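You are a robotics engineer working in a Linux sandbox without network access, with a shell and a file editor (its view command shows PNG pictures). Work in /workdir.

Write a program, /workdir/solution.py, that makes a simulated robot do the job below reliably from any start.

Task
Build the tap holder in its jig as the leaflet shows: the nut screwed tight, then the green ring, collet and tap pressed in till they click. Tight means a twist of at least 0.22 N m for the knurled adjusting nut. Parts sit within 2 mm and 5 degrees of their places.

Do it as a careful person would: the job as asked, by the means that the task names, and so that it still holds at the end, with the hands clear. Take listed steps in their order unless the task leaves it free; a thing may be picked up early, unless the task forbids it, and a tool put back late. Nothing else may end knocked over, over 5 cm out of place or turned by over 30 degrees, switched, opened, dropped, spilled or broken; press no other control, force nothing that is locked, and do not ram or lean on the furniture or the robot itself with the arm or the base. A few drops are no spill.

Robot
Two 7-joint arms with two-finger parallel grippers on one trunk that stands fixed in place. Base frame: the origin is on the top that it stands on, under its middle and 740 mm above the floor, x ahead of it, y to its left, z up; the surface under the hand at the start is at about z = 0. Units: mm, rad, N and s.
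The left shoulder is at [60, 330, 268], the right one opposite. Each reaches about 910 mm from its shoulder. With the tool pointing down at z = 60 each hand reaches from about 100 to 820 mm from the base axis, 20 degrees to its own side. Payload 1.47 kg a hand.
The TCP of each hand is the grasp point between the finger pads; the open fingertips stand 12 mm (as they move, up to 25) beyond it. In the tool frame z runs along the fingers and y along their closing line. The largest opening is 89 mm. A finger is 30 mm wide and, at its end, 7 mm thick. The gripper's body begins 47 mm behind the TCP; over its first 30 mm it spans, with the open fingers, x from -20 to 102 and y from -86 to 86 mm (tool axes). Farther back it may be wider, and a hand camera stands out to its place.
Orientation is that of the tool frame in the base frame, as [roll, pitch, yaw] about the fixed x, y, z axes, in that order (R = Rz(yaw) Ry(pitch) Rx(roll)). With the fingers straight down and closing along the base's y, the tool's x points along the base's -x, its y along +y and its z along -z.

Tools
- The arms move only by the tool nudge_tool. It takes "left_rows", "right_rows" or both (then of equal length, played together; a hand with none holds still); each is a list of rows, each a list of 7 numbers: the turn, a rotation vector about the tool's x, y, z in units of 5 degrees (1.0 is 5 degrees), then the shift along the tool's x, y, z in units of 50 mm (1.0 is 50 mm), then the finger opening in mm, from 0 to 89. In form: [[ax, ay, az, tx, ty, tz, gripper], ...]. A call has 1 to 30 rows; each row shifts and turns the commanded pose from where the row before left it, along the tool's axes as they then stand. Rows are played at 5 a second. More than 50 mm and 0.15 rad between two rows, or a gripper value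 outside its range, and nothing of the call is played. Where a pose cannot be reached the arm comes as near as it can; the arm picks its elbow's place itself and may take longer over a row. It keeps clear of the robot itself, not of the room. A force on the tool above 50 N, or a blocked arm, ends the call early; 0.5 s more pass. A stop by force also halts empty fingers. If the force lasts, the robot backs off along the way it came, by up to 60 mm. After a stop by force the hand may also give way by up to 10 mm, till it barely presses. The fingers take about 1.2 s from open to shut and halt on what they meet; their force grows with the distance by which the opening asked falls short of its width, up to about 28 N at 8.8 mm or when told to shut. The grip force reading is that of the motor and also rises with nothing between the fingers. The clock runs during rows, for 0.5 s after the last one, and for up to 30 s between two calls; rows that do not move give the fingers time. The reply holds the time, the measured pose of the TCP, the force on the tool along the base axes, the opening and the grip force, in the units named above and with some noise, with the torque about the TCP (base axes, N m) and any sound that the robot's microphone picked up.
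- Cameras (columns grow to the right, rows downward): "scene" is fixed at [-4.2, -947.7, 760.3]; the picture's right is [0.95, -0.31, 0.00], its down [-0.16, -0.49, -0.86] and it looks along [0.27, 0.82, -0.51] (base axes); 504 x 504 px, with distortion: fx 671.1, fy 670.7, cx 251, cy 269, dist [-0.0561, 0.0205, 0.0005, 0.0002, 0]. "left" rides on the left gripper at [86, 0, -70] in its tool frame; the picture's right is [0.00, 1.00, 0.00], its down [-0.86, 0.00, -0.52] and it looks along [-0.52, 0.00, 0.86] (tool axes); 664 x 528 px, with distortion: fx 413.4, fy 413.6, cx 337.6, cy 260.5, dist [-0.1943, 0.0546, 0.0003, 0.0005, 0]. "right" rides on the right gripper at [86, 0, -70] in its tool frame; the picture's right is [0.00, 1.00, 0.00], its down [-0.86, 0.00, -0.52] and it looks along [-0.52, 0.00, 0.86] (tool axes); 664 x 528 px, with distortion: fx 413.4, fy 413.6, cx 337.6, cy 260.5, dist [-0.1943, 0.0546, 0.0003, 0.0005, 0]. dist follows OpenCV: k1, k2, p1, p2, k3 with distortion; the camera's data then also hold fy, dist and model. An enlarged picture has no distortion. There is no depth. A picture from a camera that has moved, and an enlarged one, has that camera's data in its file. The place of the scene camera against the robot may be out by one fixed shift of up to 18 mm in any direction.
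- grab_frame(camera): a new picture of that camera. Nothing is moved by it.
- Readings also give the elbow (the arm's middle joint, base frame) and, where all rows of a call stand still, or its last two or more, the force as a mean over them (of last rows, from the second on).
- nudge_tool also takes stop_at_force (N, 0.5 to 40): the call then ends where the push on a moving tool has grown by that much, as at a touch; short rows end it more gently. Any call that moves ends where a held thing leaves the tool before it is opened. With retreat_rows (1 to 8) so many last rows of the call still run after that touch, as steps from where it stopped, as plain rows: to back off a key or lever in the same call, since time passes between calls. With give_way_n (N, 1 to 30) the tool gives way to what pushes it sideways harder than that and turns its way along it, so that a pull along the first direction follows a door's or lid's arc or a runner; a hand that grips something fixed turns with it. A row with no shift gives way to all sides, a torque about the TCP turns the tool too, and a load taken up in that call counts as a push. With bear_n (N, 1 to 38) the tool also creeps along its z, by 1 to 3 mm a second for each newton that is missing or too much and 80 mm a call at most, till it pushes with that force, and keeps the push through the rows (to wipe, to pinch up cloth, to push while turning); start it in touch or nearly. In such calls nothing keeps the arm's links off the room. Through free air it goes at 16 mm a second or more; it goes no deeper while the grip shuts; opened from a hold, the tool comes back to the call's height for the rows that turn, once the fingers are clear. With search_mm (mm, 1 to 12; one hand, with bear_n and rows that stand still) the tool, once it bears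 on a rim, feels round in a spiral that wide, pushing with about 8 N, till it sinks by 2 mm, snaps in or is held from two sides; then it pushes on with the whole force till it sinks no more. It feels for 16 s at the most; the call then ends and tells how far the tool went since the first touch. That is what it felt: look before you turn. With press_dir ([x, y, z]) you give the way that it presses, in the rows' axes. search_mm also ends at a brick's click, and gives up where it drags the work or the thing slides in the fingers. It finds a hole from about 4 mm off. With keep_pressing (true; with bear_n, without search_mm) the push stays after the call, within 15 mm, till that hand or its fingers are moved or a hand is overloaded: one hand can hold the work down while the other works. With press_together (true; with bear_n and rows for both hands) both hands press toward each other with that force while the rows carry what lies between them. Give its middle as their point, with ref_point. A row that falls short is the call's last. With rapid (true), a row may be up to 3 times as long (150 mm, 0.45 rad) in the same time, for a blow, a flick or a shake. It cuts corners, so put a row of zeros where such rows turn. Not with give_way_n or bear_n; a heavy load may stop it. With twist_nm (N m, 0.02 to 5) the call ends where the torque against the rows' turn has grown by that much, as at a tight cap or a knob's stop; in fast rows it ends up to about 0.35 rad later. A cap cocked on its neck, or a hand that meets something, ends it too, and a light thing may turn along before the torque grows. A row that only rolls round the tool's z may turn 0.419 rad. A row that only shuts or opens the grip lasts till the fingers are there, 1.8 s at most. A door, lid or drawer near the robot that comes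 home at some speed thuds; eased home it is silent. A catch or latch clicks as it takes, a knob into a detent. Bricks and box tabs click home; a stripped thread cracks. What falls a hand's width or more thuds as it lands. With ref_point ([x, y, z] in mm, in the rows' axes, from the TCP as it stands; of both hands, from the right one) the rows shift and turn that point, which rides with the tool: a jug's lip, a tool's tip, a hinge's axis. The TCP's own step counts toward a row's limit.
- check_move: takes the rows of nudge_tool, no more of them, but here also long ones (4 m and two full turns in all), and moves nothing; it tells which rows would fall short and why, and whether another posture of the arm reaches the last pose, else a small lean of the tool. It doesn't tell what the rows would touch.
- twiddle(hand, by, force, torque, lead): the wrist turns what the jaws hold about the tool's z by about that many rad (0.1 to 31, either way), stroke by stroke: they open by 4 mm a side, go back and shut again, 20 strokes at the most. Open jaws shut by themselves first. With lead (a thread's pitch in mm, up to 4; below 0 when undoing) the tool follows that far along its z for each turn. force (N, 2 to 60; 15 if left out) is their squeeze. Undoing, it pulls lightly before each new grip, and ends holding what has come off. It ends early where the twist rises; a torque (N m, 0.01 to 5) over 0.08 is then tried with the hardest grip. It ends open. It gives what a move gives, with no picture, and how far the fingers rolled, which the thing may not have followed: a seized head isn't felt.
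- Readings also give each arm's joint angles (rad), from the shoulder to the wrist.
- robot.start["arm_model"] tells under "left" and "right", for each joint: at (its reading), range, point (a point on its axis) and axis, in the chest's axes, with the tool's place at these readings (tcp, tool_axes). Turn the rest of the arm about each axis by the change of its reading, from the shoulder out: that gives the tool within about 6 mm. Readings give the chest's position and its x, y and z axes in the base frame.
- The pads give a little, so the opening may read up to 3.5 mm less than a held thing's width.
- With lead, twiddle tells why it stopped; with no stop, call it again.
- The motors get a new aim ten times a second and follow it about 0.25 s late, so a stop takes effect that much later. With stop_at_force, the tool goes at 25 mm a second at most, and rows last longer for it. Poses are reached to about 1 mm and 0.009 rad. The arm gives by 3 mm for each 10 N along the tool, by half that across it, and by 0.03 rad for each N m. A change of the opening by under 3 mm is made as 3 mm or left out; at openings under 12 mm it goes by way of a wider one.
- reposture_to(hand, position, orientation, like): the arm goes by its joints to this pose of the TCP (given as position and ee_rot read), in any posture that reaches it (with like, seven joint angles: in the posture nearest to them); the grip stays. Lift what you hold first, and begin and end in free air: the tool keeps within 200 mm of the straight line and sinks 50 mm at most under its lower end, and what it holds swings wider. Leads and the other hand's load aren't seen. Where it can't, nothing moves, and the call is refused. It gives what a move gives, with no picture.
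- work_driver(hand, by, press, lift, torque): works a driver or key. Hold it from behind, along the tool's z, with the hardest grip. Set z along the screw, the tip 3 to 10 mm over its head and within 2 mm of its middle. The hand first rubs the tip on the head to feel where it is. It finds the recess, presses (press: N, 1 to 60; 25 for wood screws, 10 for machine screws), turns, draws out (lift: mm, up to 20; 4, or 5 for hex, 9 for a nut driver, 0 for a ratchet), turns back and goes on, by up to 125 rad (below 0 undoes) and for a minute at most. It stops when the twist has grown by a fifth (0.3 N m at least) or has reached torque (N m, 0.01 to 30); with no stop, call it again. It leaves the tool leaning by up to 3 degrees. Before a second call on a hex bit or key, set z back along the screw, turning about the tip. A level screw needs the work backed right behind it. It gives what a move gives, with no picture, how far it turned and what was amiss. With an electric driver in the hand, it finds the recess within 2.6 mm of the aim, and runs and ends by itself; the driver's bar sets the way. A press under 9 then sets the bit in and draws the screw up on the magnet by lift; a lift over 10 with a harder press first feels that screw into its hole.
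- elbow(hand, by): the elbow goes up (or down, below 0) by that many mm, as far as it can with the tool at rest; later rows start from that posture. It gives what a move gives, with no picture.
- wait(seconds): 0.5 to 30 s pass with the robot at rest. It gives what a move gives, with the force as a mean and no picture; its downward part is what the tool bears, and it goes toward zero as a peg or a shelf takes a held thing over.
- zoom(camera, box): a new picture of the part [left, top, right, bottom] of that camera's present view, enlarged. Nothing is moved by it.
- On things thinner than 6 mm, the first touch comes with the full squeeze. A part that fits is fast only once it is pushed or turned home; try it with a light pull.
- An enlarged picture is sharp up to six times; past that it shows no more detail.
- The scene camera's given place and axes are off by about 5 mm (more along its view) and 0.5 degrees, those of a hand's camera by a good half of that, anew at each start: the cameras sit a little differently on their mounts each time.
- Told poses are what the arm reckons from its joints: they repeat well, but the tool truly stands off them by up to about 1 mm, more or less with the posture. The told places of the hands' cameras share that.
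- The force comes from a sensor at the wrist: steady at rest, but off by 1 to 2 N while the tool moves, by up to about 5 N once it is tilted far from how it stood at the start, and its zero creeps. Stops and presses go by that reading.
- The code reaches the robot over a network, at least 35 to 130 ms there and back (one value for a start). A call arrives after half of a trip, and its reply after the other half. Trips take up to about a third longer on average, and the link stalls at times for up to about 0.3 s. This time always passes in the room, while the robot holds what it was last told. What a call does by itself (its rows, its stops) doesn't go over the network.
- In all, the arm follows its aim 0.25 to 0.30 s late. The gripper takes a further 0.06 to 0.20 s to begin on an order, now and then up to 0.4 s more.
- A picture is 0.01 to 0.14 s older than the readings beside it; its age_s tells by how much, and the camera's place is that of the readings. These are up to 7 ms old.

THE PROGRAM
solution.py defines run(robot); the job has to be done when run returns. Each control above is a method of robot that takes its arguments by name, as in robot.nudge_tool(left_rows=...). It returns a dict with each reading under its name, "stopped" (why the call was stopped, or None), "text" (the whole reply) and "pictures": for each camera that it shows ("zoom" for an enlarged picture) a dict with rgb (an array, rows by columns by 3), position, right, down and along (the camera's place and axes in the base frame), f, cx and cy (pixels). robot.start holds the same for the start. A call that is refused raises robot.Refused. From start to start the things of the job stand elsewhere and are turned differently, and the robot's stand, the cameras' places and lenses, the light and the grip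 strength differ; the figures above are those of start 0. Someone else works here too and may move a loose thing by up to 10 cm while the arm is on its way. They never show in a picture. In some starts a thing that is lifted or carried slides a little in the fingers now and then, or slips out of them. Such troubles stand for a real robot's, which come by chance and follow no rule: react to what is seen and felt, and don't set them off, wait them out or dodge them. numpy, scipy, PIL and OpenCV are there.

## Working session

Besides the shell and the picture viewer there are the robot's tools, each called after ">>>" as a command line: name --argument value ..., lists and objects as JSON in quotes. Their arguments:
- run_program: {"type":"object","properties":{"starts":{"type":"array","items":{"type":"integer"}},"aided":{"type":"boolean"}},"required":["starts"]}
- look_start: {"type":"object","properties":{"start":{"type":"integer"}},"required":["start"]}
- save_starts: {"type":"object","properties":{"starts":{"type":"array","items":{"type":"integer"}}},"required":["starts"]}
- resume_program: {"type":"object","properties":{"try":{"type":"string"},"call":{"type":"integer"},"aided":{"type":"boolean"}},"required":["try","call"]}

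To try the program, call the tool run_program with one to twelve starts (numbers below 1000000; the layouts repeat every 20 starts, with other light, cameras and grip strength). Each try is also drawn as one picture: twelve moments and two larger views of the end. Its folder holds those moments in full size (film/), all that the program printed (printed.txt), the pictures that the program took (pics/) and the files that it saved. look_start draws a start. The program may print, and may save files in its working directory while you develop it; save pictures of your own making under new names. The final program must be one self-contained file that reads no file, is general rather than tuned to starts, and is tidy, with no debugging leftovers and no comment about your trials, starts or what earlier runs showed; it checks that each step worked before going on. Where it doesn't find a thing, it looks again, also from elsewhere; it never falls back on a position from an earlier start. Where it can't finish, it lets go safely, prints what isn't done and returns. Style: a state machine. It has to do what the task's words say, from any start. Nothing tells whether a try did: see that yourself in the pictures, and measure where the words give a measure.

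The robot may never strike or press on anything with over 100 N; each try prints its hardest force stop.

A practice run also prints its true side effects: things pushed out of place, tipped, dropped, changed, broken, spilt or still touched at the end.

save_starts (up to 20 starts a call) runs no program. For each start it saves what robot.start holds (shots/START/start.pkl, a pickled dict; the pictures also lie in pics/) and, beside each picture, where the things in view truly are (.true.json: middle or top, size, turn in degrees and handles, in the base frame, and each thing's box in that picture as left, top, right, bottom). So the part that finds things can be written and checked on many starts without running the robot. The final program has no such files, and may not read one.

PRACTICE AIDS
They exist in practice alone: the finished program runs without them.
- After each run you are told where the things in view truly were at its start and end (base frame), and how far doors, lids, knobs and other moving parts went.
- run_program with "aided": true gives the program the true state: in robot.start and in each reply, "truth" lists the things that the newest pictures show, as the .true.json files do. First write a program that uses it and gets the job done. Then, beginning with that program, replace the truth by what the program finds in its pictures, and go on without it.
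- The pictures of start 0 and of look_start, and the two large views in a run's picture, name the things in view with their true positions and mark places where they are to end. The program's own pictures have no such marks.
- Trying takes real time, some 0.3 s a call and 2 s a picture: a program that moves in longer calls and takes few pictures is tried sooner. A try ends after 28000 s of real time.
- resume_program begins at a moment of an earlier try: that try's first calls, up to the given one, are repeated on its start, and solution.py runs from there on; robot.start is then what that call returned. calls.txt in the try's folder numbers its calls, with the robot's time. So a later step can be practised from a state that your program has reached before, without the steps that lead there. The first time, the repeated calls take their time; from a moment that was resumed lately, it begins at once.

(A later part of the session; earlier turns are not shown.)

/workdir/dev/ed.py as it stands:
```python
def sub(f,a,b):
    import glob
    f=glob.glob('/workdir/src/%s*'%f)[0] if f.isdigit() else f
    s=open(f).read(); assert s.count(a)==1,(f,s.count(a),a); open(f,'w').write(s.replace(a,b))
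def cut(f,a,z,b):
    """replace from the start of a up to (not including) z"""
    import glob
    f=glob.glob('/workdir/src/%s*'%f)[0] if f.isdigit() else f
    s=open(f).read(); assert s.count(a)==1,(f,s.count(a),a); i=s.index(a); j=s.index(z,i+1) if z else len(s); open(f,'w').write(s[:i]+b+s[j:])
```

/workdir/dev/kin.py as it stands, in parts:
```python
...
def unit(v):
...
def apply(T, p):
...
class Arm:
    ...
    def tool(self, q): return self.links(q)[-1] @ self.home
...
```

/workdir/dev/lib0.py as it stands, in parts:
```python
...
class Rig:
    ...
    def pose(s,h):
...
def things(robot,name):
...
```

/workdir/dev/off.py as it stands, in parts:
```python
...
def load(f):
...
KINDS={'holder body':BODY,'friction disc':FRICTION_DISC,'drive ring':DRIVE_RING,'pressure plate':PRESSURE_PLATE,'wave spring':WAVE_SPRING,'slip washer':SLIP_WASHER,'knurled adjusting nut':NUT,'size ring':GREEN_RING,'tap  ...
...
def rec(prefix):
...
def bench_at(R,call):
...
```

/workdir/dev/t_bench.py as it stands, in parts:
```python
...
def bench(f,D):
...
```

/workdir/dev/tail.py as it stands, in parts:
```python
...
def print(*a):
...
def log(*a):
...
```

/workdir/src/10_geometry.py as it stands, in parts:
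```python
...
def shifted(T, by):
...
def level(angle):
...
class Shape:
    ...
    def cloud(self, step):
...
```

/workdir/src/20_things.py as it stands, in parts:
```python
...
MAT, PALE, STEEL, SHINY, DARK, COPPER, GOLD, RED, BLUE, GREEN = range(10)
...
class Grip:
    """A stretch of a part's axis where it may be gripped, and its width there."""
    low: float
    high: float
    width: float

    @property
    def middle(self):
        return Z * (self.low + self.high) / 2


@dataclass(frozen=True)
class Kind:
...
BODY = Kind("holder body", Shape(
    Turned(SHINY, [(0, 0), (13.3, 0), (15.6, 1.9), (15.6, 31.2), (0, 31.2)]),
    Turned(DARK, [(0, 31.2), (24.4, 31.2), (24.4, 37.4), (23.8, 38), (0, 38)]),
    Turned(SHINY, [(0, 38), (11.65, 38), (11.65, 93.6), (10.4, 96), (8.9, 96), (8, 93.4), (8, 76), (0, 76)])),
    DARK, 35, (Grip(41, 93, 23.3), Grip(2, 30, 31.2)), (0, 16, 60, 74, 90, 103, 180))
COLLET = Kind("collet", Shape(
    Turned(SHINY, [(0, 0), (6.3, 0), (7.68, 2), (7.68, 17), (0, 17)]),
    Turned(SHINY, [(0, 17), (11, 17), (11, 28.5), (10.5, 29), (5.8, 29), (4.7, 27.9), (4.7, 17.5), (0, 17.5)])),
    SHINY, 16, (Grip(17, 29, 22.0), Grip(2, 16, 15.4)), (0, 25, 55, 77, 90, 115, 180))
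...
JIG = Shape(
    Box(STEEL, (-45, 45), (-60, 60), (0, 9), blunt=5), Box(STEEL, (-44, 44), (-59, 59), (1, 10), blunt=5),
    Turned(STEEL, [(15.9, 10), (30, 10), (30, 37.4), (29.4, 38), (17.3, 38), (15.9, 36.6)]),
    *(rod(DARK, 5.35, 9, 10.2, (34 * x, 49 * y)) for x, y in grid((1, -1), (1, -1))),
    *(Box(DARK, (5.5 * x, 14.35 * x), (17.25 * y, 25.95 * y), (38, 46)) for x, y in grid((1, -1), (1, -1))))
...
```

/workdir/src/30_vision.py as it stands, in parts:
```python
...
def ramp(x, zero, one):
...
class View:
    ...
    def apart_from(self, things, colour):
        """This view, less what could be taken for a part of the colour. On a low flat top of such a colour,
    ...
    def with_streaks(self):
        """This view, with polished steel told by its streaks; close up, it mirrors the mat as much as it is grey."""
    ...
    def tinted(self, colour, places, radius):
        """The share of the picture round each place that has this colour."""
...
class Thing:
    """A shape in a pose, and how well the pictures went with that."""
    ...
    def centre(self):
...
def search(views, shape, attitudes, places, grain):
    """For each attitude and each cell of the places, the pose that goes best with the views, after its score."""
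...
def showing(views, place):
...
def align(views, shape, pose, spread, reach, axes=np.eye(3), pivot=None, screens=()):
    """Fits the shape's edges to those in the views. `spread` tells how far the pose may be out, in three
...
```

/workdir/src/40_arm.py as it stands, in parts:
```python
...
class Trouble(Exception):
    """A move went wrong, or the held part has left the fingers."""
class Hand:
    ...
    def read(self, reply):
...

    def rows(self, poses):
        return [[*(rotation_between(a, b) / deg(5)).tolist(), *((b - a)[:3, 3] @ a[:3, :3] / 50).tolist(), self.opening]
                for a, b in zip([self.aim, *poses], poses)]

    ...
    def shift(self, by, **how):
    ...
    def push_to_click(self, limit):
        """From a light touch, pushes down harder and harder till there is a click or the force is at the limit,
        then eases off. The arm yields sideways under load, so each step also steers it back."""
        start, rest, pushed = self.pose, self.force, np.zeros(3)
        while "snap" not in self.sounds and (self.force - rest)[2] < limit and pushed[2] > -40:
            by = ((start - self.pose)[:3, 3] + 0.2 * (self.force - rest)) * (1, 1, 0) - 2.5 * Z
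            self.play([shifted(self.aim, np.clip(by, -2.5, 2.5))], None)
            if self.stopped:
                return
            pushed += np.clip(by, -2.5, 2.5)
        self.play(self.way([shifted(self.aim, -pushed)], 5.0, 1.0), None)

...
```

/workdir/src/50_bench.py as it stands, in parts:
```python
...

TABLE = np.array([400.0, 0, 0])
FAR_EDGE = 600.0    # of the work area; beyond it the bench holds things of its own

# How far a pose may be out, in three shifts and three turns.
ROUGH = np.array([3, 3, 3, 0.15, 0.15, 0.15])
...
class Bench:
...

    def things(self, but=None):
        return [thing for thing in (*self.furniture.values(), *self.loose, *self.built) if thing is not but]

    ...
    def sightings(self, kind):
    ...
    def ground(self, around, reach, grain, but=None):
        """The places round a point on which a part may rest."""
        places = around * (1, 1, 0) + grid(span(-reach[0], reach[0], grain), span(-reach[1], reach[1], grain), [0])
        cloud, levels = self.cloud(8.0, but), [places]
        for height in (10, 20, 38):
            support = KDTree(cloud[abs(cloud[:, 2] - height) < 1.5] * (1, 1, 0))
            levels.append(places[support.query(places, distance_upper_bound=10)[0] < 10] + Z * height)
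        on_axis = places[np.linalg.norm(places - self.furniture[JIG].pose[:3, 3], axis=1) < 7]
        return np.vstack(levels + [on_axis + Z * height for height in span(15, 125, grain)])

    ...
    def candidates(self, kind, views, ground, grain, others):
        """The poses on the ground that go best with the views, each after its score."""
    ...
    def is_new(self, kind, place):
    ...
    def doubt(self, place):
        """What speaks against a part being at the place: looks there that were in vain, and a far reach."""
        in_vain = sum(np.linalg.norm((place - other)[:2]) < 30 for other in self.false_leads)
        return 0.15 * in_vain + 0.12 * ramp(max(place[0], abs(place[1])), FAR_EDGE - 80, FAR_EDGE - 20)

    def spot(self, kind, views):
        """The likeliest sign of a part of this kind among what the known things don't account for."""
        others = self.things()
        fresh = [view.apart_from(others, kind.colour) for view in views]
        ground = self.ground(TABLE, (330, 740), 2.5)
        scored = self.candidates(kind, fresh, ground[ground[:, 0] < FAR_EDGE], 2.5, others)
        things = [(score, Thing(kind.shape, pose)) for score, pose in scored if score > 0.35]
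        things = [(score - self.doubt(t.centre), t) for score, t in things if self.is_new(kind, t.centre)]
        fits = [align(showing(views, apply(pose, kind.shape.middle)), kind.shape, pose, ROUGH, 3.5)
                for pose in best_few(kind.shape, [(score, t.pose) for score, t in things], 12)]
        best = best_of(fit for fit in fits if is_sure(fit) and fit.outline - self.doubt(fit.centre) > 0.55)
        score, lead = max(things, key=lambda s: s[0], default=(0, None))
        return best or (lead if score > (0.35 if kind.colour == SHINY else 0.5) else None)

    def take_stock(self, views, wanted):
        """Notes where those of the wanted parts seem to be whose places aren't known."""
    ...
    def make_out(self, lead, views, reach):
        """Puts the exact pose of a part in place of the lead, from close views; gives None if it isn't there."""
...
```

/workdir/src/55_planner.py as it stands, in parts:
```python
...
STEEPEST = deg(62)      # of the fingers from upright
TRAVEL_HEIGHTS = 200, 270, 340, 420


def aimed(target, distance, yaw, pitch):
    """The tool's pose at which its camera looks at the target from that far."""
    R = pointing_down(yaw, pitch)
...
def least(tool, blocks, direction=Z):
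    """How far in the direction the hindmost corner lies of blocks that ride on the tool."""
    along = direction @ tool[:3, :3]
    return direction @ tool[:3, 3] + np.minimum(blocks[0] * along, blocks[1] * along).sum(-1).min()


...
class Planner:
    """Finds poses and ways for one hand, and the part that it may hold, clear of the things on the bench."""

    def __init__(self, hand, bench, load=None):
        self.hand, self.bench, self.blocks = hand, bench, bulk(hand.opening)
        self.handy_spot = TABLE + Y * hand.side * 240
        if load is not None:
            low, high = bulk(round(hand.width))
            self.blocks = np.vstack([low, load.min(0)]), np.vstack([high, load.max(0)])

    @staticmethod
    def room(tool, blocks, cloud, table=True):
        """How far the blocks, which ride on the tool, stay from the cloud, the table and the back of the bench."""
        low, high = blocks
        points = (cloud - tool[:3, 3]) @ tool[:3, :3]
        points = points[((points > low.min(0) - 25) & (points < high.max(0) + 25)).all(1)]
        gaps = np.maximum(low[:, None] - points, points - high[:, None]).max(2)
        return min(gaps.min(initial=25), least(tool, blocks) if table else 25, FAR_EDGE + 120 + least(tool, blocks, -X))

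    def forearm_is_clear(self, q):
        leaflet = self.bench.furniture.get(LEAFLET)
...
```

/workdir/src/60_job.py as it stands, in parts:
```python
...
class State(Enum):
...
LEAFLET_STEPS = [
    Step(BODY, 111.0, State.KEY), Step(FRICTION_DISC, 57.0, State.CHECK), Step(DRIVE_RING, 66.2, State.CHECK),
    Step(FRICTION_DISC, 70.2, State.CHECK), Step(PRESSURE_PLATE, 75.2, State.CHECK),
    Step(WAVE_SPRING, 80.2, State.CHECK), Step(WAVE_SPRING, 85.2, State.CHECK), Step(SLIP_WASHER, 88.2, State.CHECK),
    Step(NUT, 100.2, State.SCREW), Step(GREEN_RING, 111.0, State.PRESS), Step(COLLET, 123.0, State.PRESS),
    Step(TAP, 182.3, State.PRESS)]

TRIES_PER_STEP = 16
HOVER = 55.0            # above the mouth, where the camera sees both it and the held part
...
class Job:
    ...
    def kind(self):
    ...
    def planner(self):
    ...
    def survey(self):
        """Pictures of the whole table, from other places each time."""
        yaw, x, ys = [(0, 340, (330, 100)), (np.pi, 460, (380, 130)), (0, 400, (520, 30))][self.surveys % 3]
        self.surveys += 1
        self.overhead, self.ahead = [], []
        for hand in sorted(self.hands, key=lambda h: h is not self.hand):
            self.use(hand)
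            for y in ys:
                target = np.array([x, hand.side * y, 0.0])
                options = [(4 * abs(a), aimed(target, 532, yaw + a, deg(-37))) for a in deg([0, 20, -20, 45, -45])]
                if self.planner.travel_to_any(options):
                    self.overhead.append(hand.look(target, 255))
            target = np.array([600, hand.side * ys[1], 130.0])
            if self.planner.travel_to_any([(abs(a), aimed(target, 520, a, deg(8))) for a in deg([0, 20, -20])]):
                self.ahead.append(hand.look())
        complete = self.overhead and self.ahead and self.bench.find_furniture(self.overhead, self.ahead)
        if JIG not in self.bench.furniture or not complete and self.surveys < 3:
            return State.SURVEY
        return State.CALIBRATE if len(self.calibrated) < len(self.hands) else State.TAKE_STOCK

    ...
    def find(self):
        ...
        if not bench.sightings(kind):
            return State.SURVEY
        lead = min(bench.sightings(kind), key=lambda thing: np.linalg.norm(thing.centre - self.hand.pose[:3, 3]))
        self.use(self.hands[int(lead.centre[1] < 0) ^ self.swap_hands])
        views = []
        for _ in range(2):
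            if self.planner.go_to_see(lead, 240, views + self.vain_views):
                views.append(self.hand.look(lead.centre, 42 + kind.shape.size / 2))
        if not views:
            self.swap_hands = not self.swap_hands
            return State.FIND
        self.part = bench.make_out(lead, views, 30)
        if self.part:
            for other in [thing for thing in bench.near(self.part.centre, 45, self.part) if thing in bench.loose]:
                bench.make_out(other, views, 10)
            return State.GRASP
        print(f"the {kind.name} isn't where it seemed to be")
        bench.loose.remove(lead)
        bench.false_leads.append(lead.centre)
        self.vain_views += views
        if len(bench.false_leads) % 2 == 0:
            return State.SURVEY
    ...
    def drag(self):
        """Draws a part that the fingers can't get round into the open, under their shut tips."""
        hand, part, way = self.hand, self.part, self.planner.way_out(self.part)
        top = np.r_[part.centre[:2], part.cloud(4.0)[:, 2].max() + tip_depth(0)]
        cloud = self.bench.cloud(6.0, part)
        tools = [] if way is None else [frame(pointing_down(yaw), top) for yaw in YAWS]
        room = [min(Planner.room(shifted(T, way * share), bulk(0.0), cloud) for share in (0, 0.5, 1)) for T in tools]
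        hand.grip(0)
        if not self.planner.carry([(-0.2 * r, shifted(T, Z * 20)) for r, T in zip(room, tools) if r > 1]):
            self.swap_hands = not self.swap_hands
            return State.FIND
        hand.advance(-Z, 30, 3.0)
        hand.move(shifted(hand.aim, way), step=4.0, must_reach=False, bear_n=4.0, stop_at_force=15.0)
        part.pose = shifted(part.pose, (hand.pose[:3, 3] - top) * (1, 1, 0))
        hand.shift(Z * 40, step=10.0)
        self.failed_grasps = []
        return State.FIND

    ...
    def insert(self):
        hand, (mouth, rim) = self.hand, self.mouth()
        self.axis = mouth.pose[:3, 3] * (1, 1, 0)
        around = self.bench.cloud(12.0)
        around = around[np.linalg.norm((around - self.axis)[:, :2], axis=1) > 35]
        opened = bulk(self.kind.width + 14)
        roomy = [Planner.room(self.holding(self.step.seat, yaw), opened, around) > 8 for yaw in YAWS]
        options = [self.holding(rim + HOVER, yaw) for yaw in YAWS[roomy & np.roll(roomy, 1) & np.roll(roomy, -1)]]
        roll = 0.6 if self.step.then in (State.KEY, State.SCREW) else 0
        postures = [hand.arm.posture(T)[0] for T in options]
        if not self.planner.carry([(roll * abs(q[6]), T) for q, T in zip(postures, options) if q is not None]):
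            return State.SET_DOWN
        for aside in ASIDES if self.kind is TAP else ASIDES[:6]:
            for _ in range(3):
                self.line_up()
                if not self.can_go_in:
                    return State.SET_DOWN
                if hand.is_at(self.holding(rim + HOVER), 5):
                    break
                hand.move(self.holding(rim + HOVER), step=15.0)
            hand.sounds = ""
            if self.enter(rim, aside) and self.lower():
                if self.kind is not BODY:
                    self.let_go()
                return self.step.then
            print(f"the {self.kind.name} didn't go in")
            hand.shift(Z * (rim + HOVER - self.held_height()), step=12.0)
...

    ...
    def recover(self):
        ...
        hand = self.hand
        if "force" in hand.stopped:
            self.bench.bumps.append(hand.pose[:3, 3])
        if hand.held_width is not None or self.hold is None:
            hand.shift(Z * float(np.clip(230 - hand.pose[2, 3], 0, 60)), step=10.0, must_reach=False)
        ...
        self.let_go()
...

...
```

View /workdir/runs/040_start219/film.png

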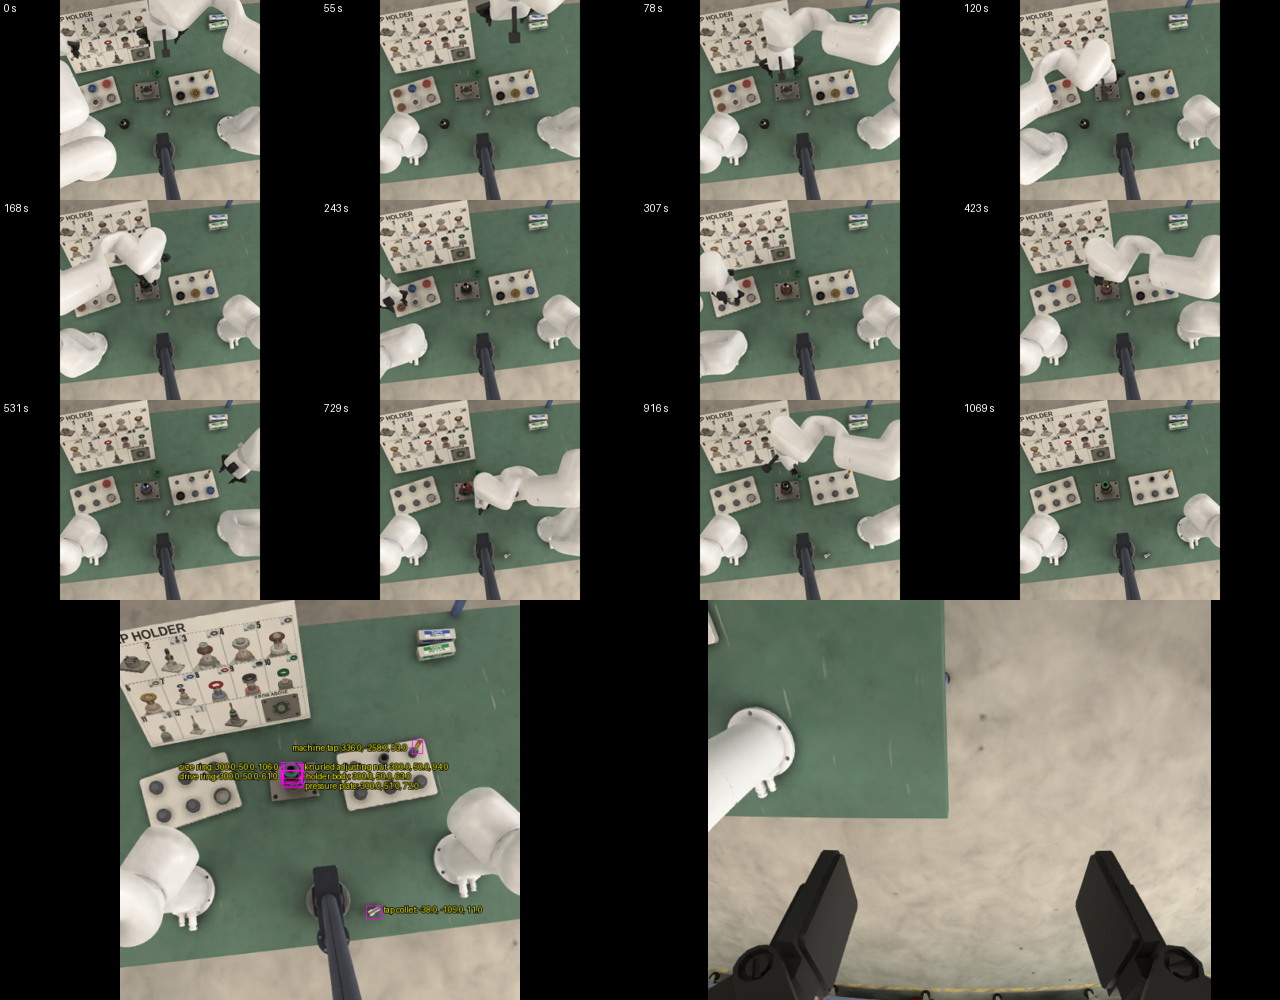

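```bash
cd /workdir && python3 - <<'EOF'
import json,glob,re
for i in range(20):
    T={}
    for f in glob.glob(f'shots/{i}/pics/*.true.json'):
        j=json.load(open(f)); j=j if isinstance(j,list) else j.get('things',j)
        for t in j: T[t['name']]=t
    jig=None
    for f in glob.glob('runs/*/log.txt'):
        if int(re.search(r'start(\d+)',f).group(1))%20==i:
            m=re.search(r'size120 \[ *(\S+) +(\S+).*yaw (\S+)',open(f).read())
            if m: jig=m.groups()
    print(i,jig,{k:[round(x) for x in t.get('centre',t.get('middle',[0,0]))[:2]] for k,t in T.items() if 'carton' in k or 'box' in k or 'jig' in k or 'leaflet' in k or 'collet' in k})
EOF
```

```text
0 ('347.9', '97.8', '-0.0') {'tap collet': [358, -205], 'leaflet': [596, 279], 'screw carton': [680, 660]}
1 ('347.9', '-51.4', '-0.1') {'tap collet': [204, -352], 'leaflet': [616, -5], 'tap box': [715, -480]}
2 ('302.4', '-99.7', '0.1') {'tap collet': [303, -431], 'leaflet': [540, -76], 'tap box': [665, -530]}
3 ('350.5', '54.7', '-0.2') {'tap collet': [256, -72], 'leaflet': [635, 170]}
4 ('346.7', '-1.6', '-0.0') {'tap collet': [233, -242], 'leaflet': [610, 63]}
5 ('353.6', '-1.4', '0.1') {'tap collet': [365, -365], 'leaflet': [494, 230]}
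6 ('348.4', '5.5', '-0.4') {'tap collet': [263, -45], 'leaflet': [642, 107], 'tap box': [670, -420]}
7 ('345.3', '1.7', '-0.2') {'tap collet': [453, -193], 'leaflet': [633, 79], 'tap box': [670, -420]}
8 ('351.5', '-0.2', '-0.1') {'tap collet': [211, 17], 'leaflet': [590, 92], 'tap box': [670, -420]}
9 ('350.', '-100.8', '0.1') {'tap collet': [437, -416], 'leaflet': [573, 12], 'tap box': [715, -530]}
10 ('339.2', '-1.3', '0.3') {'leaflet': [609, 174]}
11 ('350.6', '-3.8', '-0.2') {'tap collet': [455, -53], 'leaflet': [648, 65]}
12 ('350.5', '-103.8', '0.2') {'tap collet': [350, -151], 'leaflet': [567, 67], 'tap box': [715, -530]}
13 ('348.9', '-50.6', '-0.2') {'tap collet': [206, -369], 'leaflet': [585, -55]}
14 ('350.', '-1.1', '0.2') {'tap collet': [329, -320], 'leaflet': [633, 16]}
15 ('346.3', '5.8', '-0.1') {'tap collet': [284, -79], 'leaflet': [627, 139], 'tap box': [670, -420]}
16 ('349.7', '0.1', '-0.1') {'tap collet': [456, -15], 'leaflet': [639, 90]}
17 ('351.2', '5.7', '-0.2') {'tap collet': [453, -18], 'leaflet': [630, 139]}
18 ('346.7', '-1.9', '-0.3') {'tap collet': [324, -338], 'leaflet': [628, 111], 'tap box': [715, -430]}
19 ('301.3', '45.9', '0.1') {'tap collet': [175, -37], 'leaflet': [548, 205], 'tap box': [620, -370]}
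```

```bash
cd /workdir && cat > dev/t_lead.py <<'EOF'
exec(open('/workdir/dev/off.py').read())
import json,re
def truth(run):
    T={}
    for f in glob.glob('/workdir/shots/%d/pics/*.true.json'%(int(run.split('start')[1])%20)):
        j=json.load(open(f)); j=j if isinstance(j,list) else j.get('things',j)
        for t in j: T[t['name']]=np.array(t.get('centre',t.get('middle')),float)
    return T
out=[]
for a in sys.argv[1:]:
  for f in sorted(glob.glob('/workdir/runs/%s*/rec.pkl'%a)):
    run=os.path.basename(os.path.dirname(f)); R,V,cams=rec(run)
    if not R['views'] or not R['views'][0]['state'].startswith('SURVEY'): continue
    c=min(c for c,m in R['marks'].items() if m['state']=='FIND'); b,S=bench_at(R,c); b.loose=[t for t in b.loose if t.shape is not COLLET.shape]
    T=truth(run)
    if 'tap collet' not in T: continue
    views=[V[i] for i in (0,1,3,4)]; kind=COLLET; others=b.things(); jig=b.furniture[JIG].pose[:3,3]
    fresh=[v.apart_from(others,kind.colour) for v in views]
    ground=b.ground(jig-55*X,(315,665),2.5)
    scored=b.candidates(kind,fresh,ground,2.5,others)
    rows=[]
    for s,p in scored:
        t=Thing(kind.shape,p)
        if all(np.linalg.norm(t.centre-r[1])>35 for r in rows):
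            sh=showing(views,t.centre)
            fit=align(sh,kind.shape,p,ROUGH,3.5)
            ringp=t.centre+np.array([32*level(a) for a in np.arange(12)*np.pi/6])
            mat=np.mean([v.tinted(MAT,ringp,4).mean() for v in sh]) if sh else 0
            grey=np.mean([v.tinted(SHINY,ringp,4).mean() for v in showing(fresh,t.centre)]) if sh else 0
            rows.append((s,t.centre,fit.outline,fit.colour,mat,grey,len(sh),np.linalg.norm(t.centre-T['tap collet'])<25))
        if len(rows)>5: break
    print(run,'true',T['tap collet'])
    for r in rows[:3]+[r for r in rows[3:] if r[-1]]: print('   %s s%.2f %s o%.2f c%.2f mat%.2f grey%.2f n%d'%('*' if r[-1] else ' ',r[0],r[1].round(),*r[2:7]),flush=True)
EOF
(ulimit -v 3000000; timeout 560 python3 dev/t_lead.py 040 030 > /tmp/l1.txt 2>&1 &  timeout 560 python3 dev/t_lead.py 031 033 028 > /tmp/l2.txt 2>&1; wait); cat /tmp/l1.txt /tmp/l2.txt
```

```text
040_start203 true [256. -72.  21.]
   * s0.56 [259. -75.  20.] o0.55 c0.81 mat0.42 grey0.01 n3
     s0.30 [ 271. -257.   21.] o0.26 c0.75 mat0.00 grey0.01 n2
     s0.20 [420. 176.  23.] o0.15 c0.51 mat0.48 grey0.04 n3
040_start205 true [ 365. -365.   11.]
   * s0.53 [ 366. -365.   13.] o0.43 c0.58 mat1.00 grey0.00 n2
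     s0.30 [567.  40.  11.] o0.29 c0.95 mat0.19 grey0.08 n2
     s0.30 [286.  96.  20.] o0.25 c0.78 mat0.45 grey0.03 n3
040_start213 true [ 206. -369.   11.]
   * s0.48 [ 205. -368.   11.] o0.68 c0.26 mat1.00 grey0.00 n2
     s0.34 [599. 145.  14.] o0.14 c0.92 mat0.17 grey0.06 n2
     s0.26 [ 592. -253.   11.] o0.34 c0.79 mat0.13 grey0.01 n2
040_start215 true [284. -79.  10.]
   * s0.55 [284. -80.  10.] o0.58 c0.47 mat0.80 grey0.01 n3
     s0.27 [ 286. -305.   21.] o0.28 c0.79 mat0.00 grey0.01 n2
     s0.21 [405. 126.  26.] o0.14 c0.29 mat0.40 grey0.01 n3
040_start216 true [456. -15.  11.]
   * s0.45 [456. -14.  11.] o0.45 c0.57 mat0.89 grey0.00 n4
     s0.21 [330. -50.  26.] o0.17 c0.85 mat0.54 grey0.02 n3
     s0.20 [ 224. -193.   20.] o0.13 c0.99 mat0.00 grey0.02 n3
030_start100 true [ 358. -205.   21.]
     s0.71 [461. 120.  10.] o0.34 c1.00 mat0.87 grey0.13 n1
   * s0.67 [ 365. -207.   24.] o0.49 c0.99 mat0.18 grey0.10 n3
     s0.58 [513. 127.  11.] o0.59 c0.86 mat0.51 grey0.16 n1
030_start101 true [ 204. -352.   11.]
   * s0.48 [ 196. -358.   16.] o0.41 c0.61 mat1.00 grey0.00 n2
     s0.26 [ 348. -215.   21.] o0.20 c0.85 mat0.00 grey0.02 n3
     s0.24 [598. 200.  16.] o0.29 c0.98 mat0.22 grey0.01 n2
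030_start103 true [256. -72.  21.]
   * s0.56 [261. -81.  16.] o0.41 c0.97 mat0.32 grey0.02 n3
     s0.23 [424. 191.  26.] o0.21 c0.64 mat0.37 grey0.06 n3
     s0.22 [354. 179.  26.] o0.22 c0.37 mat0.52 grey0.04 n3
030_start106 true [263. -45.  11.]
   * s0.51 [261. -44.  10.] o0.53 c0.68 mat1.00 grey0.00 n3
     s0.21 [ 234. -137.   20.] o0.28 c1.00 mat0.01 grey0.01 n3
     s0.21 [226. 223.  21.] o0.23 c0.63 mat0.01 grey0.01 n3
030_start109 true [ 437. -416.   11.]
   * s0.45 [ 436. -415.   13.] o0.42 c0.57 mat1.00 grey0.00 n2
     s0.27 [ 582. -186.   10.] o0.18 c0.87 mat0.19 grey0.14 n2
     s0.25 [592. 209.  11.] o0.41 c0.79 mat0.12 grey0.02 n2
030_start111 true [455. -53.  11.]
   * s0.53 [447. -53.  11.] o0.40 c0.57 mat0.84 grey0.01 n3
     s0.24 [358. 327.  21.] o0.25 c0.97 mat0.02 grey0.00 n2
     s0.23 [599. 256.  11.] o0.38 c0.97 mat0.15 grey0.00 n2
031_start108 true [211.  17.  11.]
   * s0.47 [215.  13.  14.] o0.41 c0.40 mat0.93 grey0.00 n4
031_start115 true [284. -79.  10.]
   * s0.50 [288. -80.  16.] o0.45 c0.59 mat0.78 grey0.02 n3
     s0.22 [ 288. -311.   21.] o0.20 c0.81 mat0.04 grey0.01 n2
     s0.21 [330. 288.  31.] o0.20 c0.85 mat0.00 grey0.01 n2
031_start117 true [453. -18.  11.]
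   * s0.45 [460. -24.  14.] o0.45 c0.49 mat0.87 grey0.00 n3
031_start118 true [ 324. -338.   11.]
   * s0.50 [ 321. -329.   20.] o0.47 c0.84 mat0.57 grey0.01 n2
     s0.27 [ 276. -197.   20.] o0.19 c0.98 mat0.00 grey0.01 n3
     s0.24 [354. 328.  21.] o0.29 c0.57 mat0.44 grey0.01 n2
031_start127 true [ 453. -193.   11.]
   * s0.55 [ 462. -197.   11.] o0.45 c0.58 mat0.90 grey0.00 n3
     s0.34 [282. 230.  20.] o0.41 c0.66 mat0.41 grey0.01 n3
     s0.22 [ 270. -309.   21.] o0.22 c0.88 mat0.00 grey0.01 n2
033_start141 true [ 204. -352.   11.]
   * s0.51 [ 196. -358.   16.] o0.42 c0.60 mat1.00 grey0.00 n2
     s0.31 [ 351. -215.   21.] o0.19 c0.85 mat0.00 grey0.02 n3
     s0.27 [383.  97.  21.] o0.34 c0.55 mat0.39 grey0.02 n3
033_start143 true [256. -72.  21.]
   * s0.60 [264. -78.  24.] o0.51 c0.94 mat0.37 grey0.02 n3
     s0.35 [455. 207.  30.] o0.31 c0.65 mat0.48 grey0.06 n3
     s0.26 [377. 371.  23.] o0.26 c0.56 mat0.01 grey0.03 n2
033_start145 true [ 365. -365.   11.]
   * s0.54 [ 366. -366.   13.] o0.34 c0.60 mat1.00 grey0.00 n2
     s0.37 [319. 230.  10.] o0.34 c0.78 mat0.52 grey0.01 n3
     s0.31 [ 267. -129.   21.] o0.16 c0.94 mat0.30 grey0.16 n3
033_start149 true [ 437. -416.   11.]
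   * s0.43 [ 438. -408.   10.] o0.44 c0.54 mat0.99 grey0.00 n2
     s0.34 [597. 213.  14.] o0.20 c0.81 mat0.12 grey0.03 n2
     s0.27 [ 580. -186.   10.] o0.16 c0.84 mat0.16 grey0.10 n2
028_start65 true [ 365. -365.   11.]
   * s0.51 [ 367. -366.   13.] o0.45 c0.56 mat1.00 grey0.00 n2
     s0.30 [570.  41.  11.] o0.33 c0.97 mat0.19 grey0.08 n2
     s0.30 [320. 227.  10.] o0.29 c0.72 mat0.52 grey0.01 n3
028_start67 true [ 453. -193.   11.]
   * s0.58 [ 462. -195.   11.] o0.44 c0.61 mat0.87 grey0.00 n3
     s0.35 [282. 230.  20.] o0.35 c0.56 mat0.42 grey0.01 n3
     s0.25 [ 265. -305.   24.] o0.33 c0.72 mat0.00 grey0.02 n2
028_start72 true [ 350. -151.   20.]
   * s0.51 [ 358. -148.   24.] o0.43 c0.90 mat0.38 grey0.06 n3
     s0.25 [ 569. -146.   13.] o0.21 c0.86 mat0.44 grey0.02 n2
     s0.22 [275. -12.  23.] o0.13 c0.43 mat0.49 grey0.05 n4
028_start73 true [ 206. -369.   11.]
   * s0.51 [ 206. -368.   11.] o0.69 c0.27 mat1.00 grey0.00 n2
     s0.30 [575. 162.  10.] o0.23 c0.81 mat0.44 grey0.08 n2
     s0.28 [431.  63.  21.] o0.41 c0.61 mat0.42 grey0.01 n3
028_start76 true [456. -15.  11.]
   * s0.45 [454. -14.  13.] o0.33 c0.68 mat0.96 grey0.00 n3
     s0.22 [ 221. -151.   23.] o0.12 c1.00 mat0.00 grey0.03 n3
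     s0.22 [343. -51.  26.] o0.17 c0.83 mat0.38 grey0.03 n3
028_start82 true [ 303. -431.   20.]
   * s0.54 [ 294. -422.   16.] o0.38 c0.98 mat0.53 grey0.03 n2
     s0.31 [ 559. -283.   11.] o0.35 c0.62 mat0.21 grey0.05 n2
     s0.20 [ 524. -280.   16.] o0.20 c0.99 mat0.42 grey0.02 n1
```

```bash
cd /workdir && cat > dev/t_lead2.py <<'EOF'
exec(open('/workdir/dev/off.py').read())
for a in sys.argv[1:]:
  for f in sorted(glob.glob('/workdir/runs/%s*/rec.pkl'%a)):
    run=os.path.basename(os.path.dirname(f)); R,V,cams=rec(run)
    fits=[x for x in R['fits'] if x[1]=='collet' and x[3]>0.53 and len(x[0])==2]
    if not fits or not any(m['state']=='FIND' for m in R['marks'].values()): continue
    first=fits[0]; true=apply(first[2],COLLET.shape.middle)
    c=min(c for c,m in R['marks'].items() if m['state']=='FIND'); b,S=bench_at(R,c); b.loose=[t for t in b.loose if t.shape is not COLLET.shape]
    wide=[i for i,v in enumerate(R['views']) if v['state'].startswith('FIND') and v['picture']['f']<620]
    for i in wide:
        if i+1 not in wide: continue
        nxt=[x for x in fits if x[0][0]>i]
        if not nxt: continue
        true=apply(nxt[0][2],COLLET.shape.middle)
        views=[V[i],V[i+1]]
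        if not showing(views,true): continue
        kind=COLLET; others=b.things(); jig=b.furniture[JIG].pose[:3,3]
        others.append(Thing(BODY.shape,shifted(b.furniture[JIG].pose,15*Z)))
        print(run,i,'true',true.round(),len(showing(views,true)))
        for streak in (0,1):
          fresh=[(v.with_streaks() if streak else v).apart_from(others,kind.colour) for v in views]
          scored=b.candidates(kind,fresh,b.ground(jig-55*X,(315,665),2.5),2.5,others)
          rows=[]
          for s,p in scored:
            t=Thing(kind.shape,p)
            if all(np.linalg.norm(t.centre-r[1])>35 for r in rows):
                sh=showing(views,t.centre)
                fit=align(sh,kind.shape,p,ROUGH,3.5)
                mat=np.mean([v.tinted(MAT,t.centre[None],40) for v in sh]) if sh else 0
                rows.append((s,t.centre,fit.outline,fit.colour,mat,len(sh),np.linalg.norm(t.centre-true)<25))
            if len(rows)>5: break
          for r in rows[:2]+[r for r in rows[2:] if r[-1]]: print(streak,'   %s s%.2f %s o%.2f c%.2f mat%.2f n%d'%('*' if r[-1] else ' ',r[0],r[1].round(),*r[2:6]),flush=True)
EOF
(ulimit -v 3000000; timeout 560 python3 dev/t_lead2.py 040 030 025 023 > /tmp/l1.txt 2>&1 &  timeout 560 python3 dev/t_lead2.py 031 033 028 037 > /tmp/l2.txt 2>&1; wait); cat /tmp/l1.txt /tmp/l2.txt
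```

```text
040_start215 71 true [ 416. -299.   15.] 2
0    * s0.81 [ 412. -300.   16.] o0.76 c0.58 mat0.81 n2
0      s0.48 [607. -14.  10.] o0.18 c1.00 mat0.00 n1
1    * s0.89 [ 412. -300.   16.] o0.76 c0.58 mat0.81 n2
1      s0.46 [430.  97.  16.] o0.53 c0.31 mat0.69 n1
025_start61 58 true [ 204. -352.   11.] 2
0    * s0.48 [ 213. -347.   13.] o0.43 c0.50 mat0.90 n2
0      s0.35 [ 550. -206.   16.] o0.30 c0.92 mat0.27 n1
1      s0.69 [ 442. -419.   13.] o0.47 c0.00 mat0.90 n2
1    * s0.57 [ 204. -351.   11.] o0.61 c0.36 mat0.90 n2
025_start73 61 true [ 136. -383.   11.] 2
0    * s0.49 [ 136. -382.   11.] o0.73 c0.37 mat0.78 n2
0      s0.27 [ 164. -712.   16.] o0.34 c0.38 mat0.57 n1
1    * s0.61 [ 136. -382.   11.] o0.73 c0.37 mat0.78 n2
1      s0.43 [ 163. -703.   16.] o0.40 c0.18 mat0.69 n1
023_start43 60 true [255. -73.  21.] 2
0    * s0.56 [256. -74.  21.] o0.55 c0.81 mat0.38 n2
0      s0.34 [345.   4.  16.] o0.36 c0.78 mat0.45 n2
1    * s0.58 [256. -74.  21.] o0.55 c0.81 mat0.38 n2
1      s0.42 [306. 121.  11.] o0.38 c0.17 mat0.32 n1
031_start108 66 true [457. 402.  10.] 2
0      s0.55 [607. 294.  16.] o0.39 c1.00 mat0.29 n1
0      s0.48 [565. 291.  11.] o0.22 c0.98 mat0.24 n2
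0    * s0.44 [464. 403.  10.] o0.38 c0.50 mat0.92 n2
1    * s0.57 [464. 403.  10.] o0.38 c0.50 mat0.92 n2
1      s0.46 [610. 296.  16.] o0.35 c1.00 mat0.29 n1
033_start149 21 true [ 436. -415.   11.] 1
0      s0.63 [ 446. -115.   16.] o0.32 c0.98 mat0.41 n2
0      s0.61 [422. -82.  14.] o0.37 c0.89 mat0.54 n2
0    * s0.42 [ 440. -401.   16.] o0.48 c0.29 mat0.94 n1
1      s0.60 [422. -76.  16.] o0.39 c0.86 mat0.63 n2
1      s0.60 [ 221. -152.   13.] o0.36 c0.00 mat0.86 n2
1    * s0.52 [ 445. -419.   11.] o0.36 c0.37 mat0.94 n1
033_start150 21 true [ 211. -176.   11.] 2
0      s0.66 [ 226. -125.   13.] o0.37 c1.00 mat0.47 n2
0    * s0.54 [ 209. -176.   10.] o0.59 c0.39 mat0.71 n2
1      s0.66 [ 224. -123.   13.] o0.33 c1.00 mat0.50 n2
1    * s0.65 [ 209. -176.   10.] o0.59 c0.39 mat0.71 n2
037_start177 38 true [454. -18.  11.] 2
0    * s0.49 [449. -21.  10.] o0.45 c0.66 mat0.87 n2
0      s0.31 [283. -22.  11.] o0.32 c0.15 mat0.61 n2
1      s0.67 [283. -11.  13.] o0.45 c0.10 mat0.57 n2
1    * s0.58 [454. -17.  11.] o0.61 c0.47 mat0.92 n2
037_start177 68 true [454. -18.  11.] 2
0    * s0.53 [454. -24.  13.] o0.35 c0.58 mat0.94 n2
0      s0.53 [313. -82.  13.] o0.39 c0.50 mat0.71 n2
1      s0.59 [306. -85.  13.] o0.41 c0.43 mat0.73 n2
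1    * s0.59 [456. -26.  13.] o0.33 c0.35 mat0.94 n2
```

```bash
cd /workdir && cp -r src src_bak6 && python3 - <<'EOF'
exec(open('/workdir/dev/ed.py').read())
sub('50','''TABLE = np.array([400.0, 0, 0])
FAR_EDGE = 600.0    # of the work area; beyond it the bench holds things of its own
''','''TABLE = np.array([400.0, 0, 0])
''')
sub('50','''    def things(self, but=None):''','''    @property
    def middle(self):
        """The middle of the table, where the jig is bolted to it."""
        return self.furniture[JIG].pose[:3, 3] if JIG in self.furniture else TABLE

    def things(self, but=None):''')
sub('50','''places - self.furniture[JIG].pose[:3, 3], axis=1) < 7]''','''places - self.middle, axis=1) < 7]''')
sub('50','''        return 0.15 * in_vain + 0.12 * ramp(max(place[0], abs(place[1])), FAR_EDGE - 80, FAR_EDGE - 20)''',
'''        return 0.15 * in_vain + 0.12 * ramp(max(abs(place - self.middle)[:2] - (190, 520)), 0, 60)''')
cut('50','''        others = self.things()
        fresh =''','''        fits = [align(showing(views, apply(pose, kind''','''        def credit(place):
            """A thing that stands out from bare mat is less easily mistaken."""
            mat = max((view.tinted(MAT, place[None], 40)[0] for view in showing(views, place)), default=0)
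            return 0.25 * (mat - 0.3) - self.doubt(place)

        others = self.things()
        fresh = [view.apart_from(others, kind.colour) for view in views]
        scored = self.candidates(kind, fresh, self.ground(self.middle - 55 * X, (315, 665), 2.5), 2.5, others)
        things = [(score, Thing(kind.shape, pose)) for score, pose in scored if score > 0.35]
        things = [(score + credit(t.centre), t) for score, t in things if self.is_new(kind, t.centre)]
''')
sub('55','''TRAVEL_HEIGHTS = 200, 270, 340, 420
''','''TRAVEL_HEIGHTS = 200, 270, 340, 420

# How far from the table's middle a hand may go toward its back and its far corners, where signs stand.
OUTWARD, BOUNDS = unit([X, X + Y, X - Y]), np.array([370, 720, 720])
''')
sub('55','''    """How far in the direction the hindmost corner lies of blocks that ride on the tool."""
    along = direction @ tool[:3, :3]
    return direction @ tool[:3, 3] + np.minimum(blocks[0] * along, blocks[1] * along).sum(-1).min()''',
'''    """How far in each direction the hindmost corner lies of blocks that ride on the tool."""
    along = (direction @ tool[:3, :3])[..., None, :]
    return direction @ tool[:3, 3] + np.minimum(blocks[0] * along, blocks[1] * along).sum(-1).min(-1)''')
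sub('55','''    @staticmethod
    def room(tool, blocks, cloud, table=True):
        """How far the blocks, which ride on the tool, stay from the cloud, the table and the back of the bench."""''',
'''    def room(self, tool, blocks, cloud, table=True):
        """How far the blocks, which ride on the tool, stay from the cloud, the table and the bounds."""''')
sub('55','''        return min(gaps.min(initial=25), least(tool, blocks) if table else 25, FAR_EDGE + 120 + least(tool, blocks, -X))''',
'''        within = BOUNDS + OUTWARD @ self.bench.middle + least(tool, blocks, -OUTWARD)
        return min(gaps.min(initial=25), least(tool, blocks) if table else 25, within.min())''')
sub('60','''        cloud = self.bench.cloud(6.0, part)
''','''        cloud, planner = self.bench.cloud(6.0, part), self.planner
''')
sub('60','min(Planner.room(shifted','min(planner.room(shifted')
sub('60','roomy = [Planner.room(','roomy = [self.planner.room(')
sub('60','TRIES_PER_STEP = 16','TRIES_PER_STEP = 28')
sub('60','(0, 400, (520, 30))','(0, 280, (520, 100))')
sub('60','''        if not views:
            self.swap_hands = not self.swap_hands
            return State.FIND
        self.part = bench.make_out(lead, views, 30)
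''','''        if not views:
            self.swap_hands = not self.swap_hands
            if self.swap_hands:
                return State.FIND
        self.part = bench.make_out(lead, views, 30) if views else None
''')
sub('40','''    def rows(self, poses):''','''    @property
    def is_pushed(self):
        return np.linalg.norm(self.force) > 15

    def rows(self, poses):''')
sub('40','''        if self.stopped:
            raise Trouble(self.stopped)
        return True''','''        if self.stopped or self.is_pushed:
            raise Trouble(self.stopped or "the hand has met something")
        return True''')
sub('60','''        if "force" in hand.stopped:
            self.bench.bumps.append(hand.pose[:3, 3])
''','''        if "force" in hand.stopped or hand.is_pushed:
            self.bench.bumps.append(hand.pose[:3, 3])
        if hand.is_pushed:
            hand.shift(40 * unit(hand.force), step=5.0, must_reach=False, stop_at_force=5.0)
''')
EOF
grep -n "FAR_EDGE\|Planner.room" src/* dev/*.py; sed -n '/def spot/,/def take_stock/p' src/50*; cat dev/t_grasp.py; grep -h " repos " runs/0[234]*/log.txt | python3 -c "
import sys,re,numpy as np
F=[np.linalg.norm(np.array(re.search(r'F \[(.*?)\]',l).group(1).split(),float)) for l in sys.stdin]
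print(len(F),np.sort(F)[-12:].round(1))"
```

```text
dev/t_spot2.py:7:        scored = self.candidates(kind, fresh, ground[ground[:, 0] < FAR_EDGE], 2.5, others)
dev/x_self.py:13:        room = Planner.room(T, bulk(WIDE_OPEN), TRUNK.cloud(20.0), table=False)
    def spot(self, kind, views):
        """The likeliest sign of a part of this kind among what the known things don't account for."""
        def credit(place):
            """A thing that stands out from bare mat is less easily mistaken."""
            mat = max((view.tinted(MAT, place[None], 40)[0] for view in showing(views, place)), default=0)
            return 0.25 * (mat - 0.3) - self.doubt(place)

        others = self.things()
        fresh = [view.apart_from(others, kind.colour) for view in views]
        scored = self.candidates(kind, fresh, self.ground(self.middle - 55 * X, (315, 665), 2.5), 2.5, others)
        things = [(score, Thing(kind.shape, pose)) for score, pose in scored if score > 0.35]
        things = [(score + credit(t.centre), t) for score, t in things if self.is_new(kind, t.centre)]
        fits = [align(showing(views, apply(pose, kind.shape.middle)), kind.shape, pose, ROUGH, 3.5)
                for pose in best_few(kind.shape, [(score, t.pose) for score, t in things], 12)]
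        best = best_of(fit for fit in fits if is_sure(fit) and fit.outline - self.doubt(fit.centre) > 0.55)
        score, lead = max(things, key=lambda s: s[0], default=(0, None))
        return best or (lead if score > (0.35 if kind.colour == SHINY else 0.5) else None)

    def take_stock(self, views, wanted):
exec(open('/workdir/dev/t2.py').read().split("if __name__")[0])
def short(T): return '%s z%s x%s'%(T[:3,3].round(0),T[:3,2],T[:3,0])
for a in sys.argv[1:]:
    run,call=a.split(':'); R,V,cams=rec(run)
    call=int(call) if call else max(c for c,m in R['marks'].items() if m['state']=='GRASP')
    b,S=bench_at(R,call); h=fake(R,S); part=b.loose[S['part']]; failed=[]; print(run,call,KIND_OF[part.shape].name,part.centre,part.axis)
    if h.q is None: h.q=np.zeros(7)
    for _ in range(3):
        t=time.time(); p=Planner(h,b); g=p.grasp(part,failed)
        if g is None: print('  none'); break
        failed.append(g.tool); print('  cost %.1f lean %.0f w %.0f open %.0f'%(g.cost,np.degrees(lean_of(g.hold)),g.grip.width,g.opening),short(g.tool),'cramp %.1f strain %.1f t%.0f'%(p.cramp(g.tool,bulk(g.opening)),p.strain(g.tool),time.time()-t))Traceback (most recent call last):
  File "<string>", line 3, in <module>
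    F=[np.linalg.norm(np.array(re.search(r'F \[(.*?)\]',l).group(1).split(),float)) for l in sys.stdin]
                               ^^^^^^^^^^^^^^^^^^^^^^^^^^^^^^^^^
AttributeError: 'NoneType' object has no attribute 'group'
```

```bash
cd /workdir && grep -h " repos n0" runs/0[234]*/log.txt | python3 -c "
import sys,re,numpy as np
F=[np.linalg.norm(np.array(re.search(r'F \[(.*?)\]',l).group(1).split(),float)) for l in sys.stdin if 'F [' in l]
print(len(F),np.sort(F)[-12:].round(1))"; sed -n '1,/if __name__/p' dev/t2.py
cat > dev/t_spot3.py <<'EOF'
exec(open('/workdir/dev/t_lead.py').read().split('out=[]')[0])
for a in sys.argv[1:]:
  for f in sorted(glob.glob('/workdir/runs/%s*/rec.pkl'%a)):
    run=os.path.basename(os.path.dirname(f)); R,V,cams=rec(run)
    if not R['views'] or not R['views'][0]['state'].startswith('SURVEY'): continue
    c=min(c for c,m in R['marks'].items() if m['state']=='FIND'); b,S=bench_at(R,c); b.loose=[]
    views=[V[i] for i in (0,1,3,4)]; t0=time.time(); b.take_stock(views,[s.kind for s in LEAFLET_STEPS])
    T=truth(run); out=[]
    for n in 'holder body','size ring','tap collet':
        s=b.sightings(KINDS[n]); out.append('%s %s'%(n.split()[1],'none' if not s else '%.0f(%.2f)'%(np.linalg.norm(s[0].centre-T[n]),s[0].outline) if n in T else '?'))
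    print(run,*out,len(b.loose),'t%.0f'%(time.time()-t0),flush=True)
EOF
(ulimit -v 3000000; timeout 560 python3 dev/t_spot3.py 040 030 025 > /tmp/l1.txt 2>&1 &  timeout 560 python3 dev/t_spot3.py 031 033 028 > /tmp/l2.txt 2>&1; wait); cat /tmp/l1.txt /tmp/l2.txt
```

```text
5354 [ 3.4  3.4  3.5  3.6  3.6  3.8  3.8  6.7  6.7  6.9 11.5 21.2]
exec(open('/workdir/dev/off.py').read())
class H: pass
def fake(R,S,hand=None):
    h=H(); i=S['hand'] if hand is None else hand; n=('left','right')[i]; h.side=(1,-1)[i]; h.arm=Arm(R['model']['arm_model'][n],np.array(R['model']['chest position'])); h.aim=S['hands'][i]['aim']; h.q=h.arm.posture(h.aim)[0]; h.opening=89; h.width=22; return h
if __name__=='__main__':
040_start203 body 2(0.70) ring 3(0.84) collet 2(0.55) 12 t32
040_start205 body 1(0.73) ring 2(0.84) collet 3(0.00) 12 t32
040_start210 body 0(0.79) ring ? collet ? 12 t31
040_start213 body 1(0.68) ring 1(0.83) collet 3(0.68) 12 t30
040_start215 body 1(0.74) ring 4(0.89) collet 1(0.58) 12 t27
040_start216 body 2(0.70) ring 1(0.80) collet 1(0.00) 12 t28
030_start100 body 6(0.00) ring 1(0.88) collet 8(0.00) 12 t26
030_start101 body ? ring 2(0.89) collet 9(0.59) 12 t28
030_start103 body 1(0.71) ring 1(0.84) collet 3(0.00) 12 t30
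030_start106 body 2(0.70) ring 3(0.73) collet 2(0.00) 12 t30
030_start109 body 1(0.85) ring 2(0.87) collet 3(0.00) 12 t29
030_start110 body 1(0.75) ring ? collet ? 12 t29
030_start111 body 1(0.67) ring 1(0.85) collet 8(0.00) 12 t26
025_start61 body ? ring 2(0.85) collet 10(0.00) 12 t30
025_start65 body 1(0.70) ring 2(0.79) collet 3(0.00) 12 t29
025_start67 body 3(0.70) ring 3(0.82) collet 9(0.00) 12 t31
025_start68 body 1(0.76) ring 1(0.89) collet 8(0.00) 12 t29
025_start69 body 1(0.84) ring 0(0.81) collet 3(0.00) 12 t29
031_start108 body 1(0.76) ring 0(0.89) collet 7(0.00) 12 t32
031_start115 body 2(0.64) ring 1(0.84) collet 5(0.00) 12 t29
031_start117 body 2(0.69) ring 2(0.81) collet 10(0.00) 12 t30
031_start118 body 1(0.74) ring 2(0.81) collet 3(0.60) 12 t29
031_start127 body 3(0.73) ring 2(0.86) collet 10(0.00) 12 t29
033_start141 body ? ring 2(0.87) collet 11(0.00) 12 t29
033_start143 body 1(0.74) ring 1(0.88) collet 1(0.56) 12 t28
033_start145 body 1(0.66) ring 1(0.80) collet 3(0.00) 12 t30
033_start149 body 1(0.79) ring 2(0.82) collet 8(0.00) 12 t30
033_start150 body 1(0.81) ring ? collet ? 12 t30
028_start65 body 1(0.70) ring 1(0.77) collet 3(0.00) 12 t30
028_start67 body 3(0.71) ring 2(0.81) collet 9(0.00) 12 t30
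028_start72 body 0(0.66) ring 1(0.78) collet 9(0.00) 12 t28
028_start73 body 1(0.70) ring 2(0.88) collet 1(0.69) 12 t27
028_start76 body 2(0.65) ring 1(0.79) collet 3(0.00) 12 t27
028_start82 body 1(0.74) ring 1(0.83) collet 13(0.00) 12 t28
```

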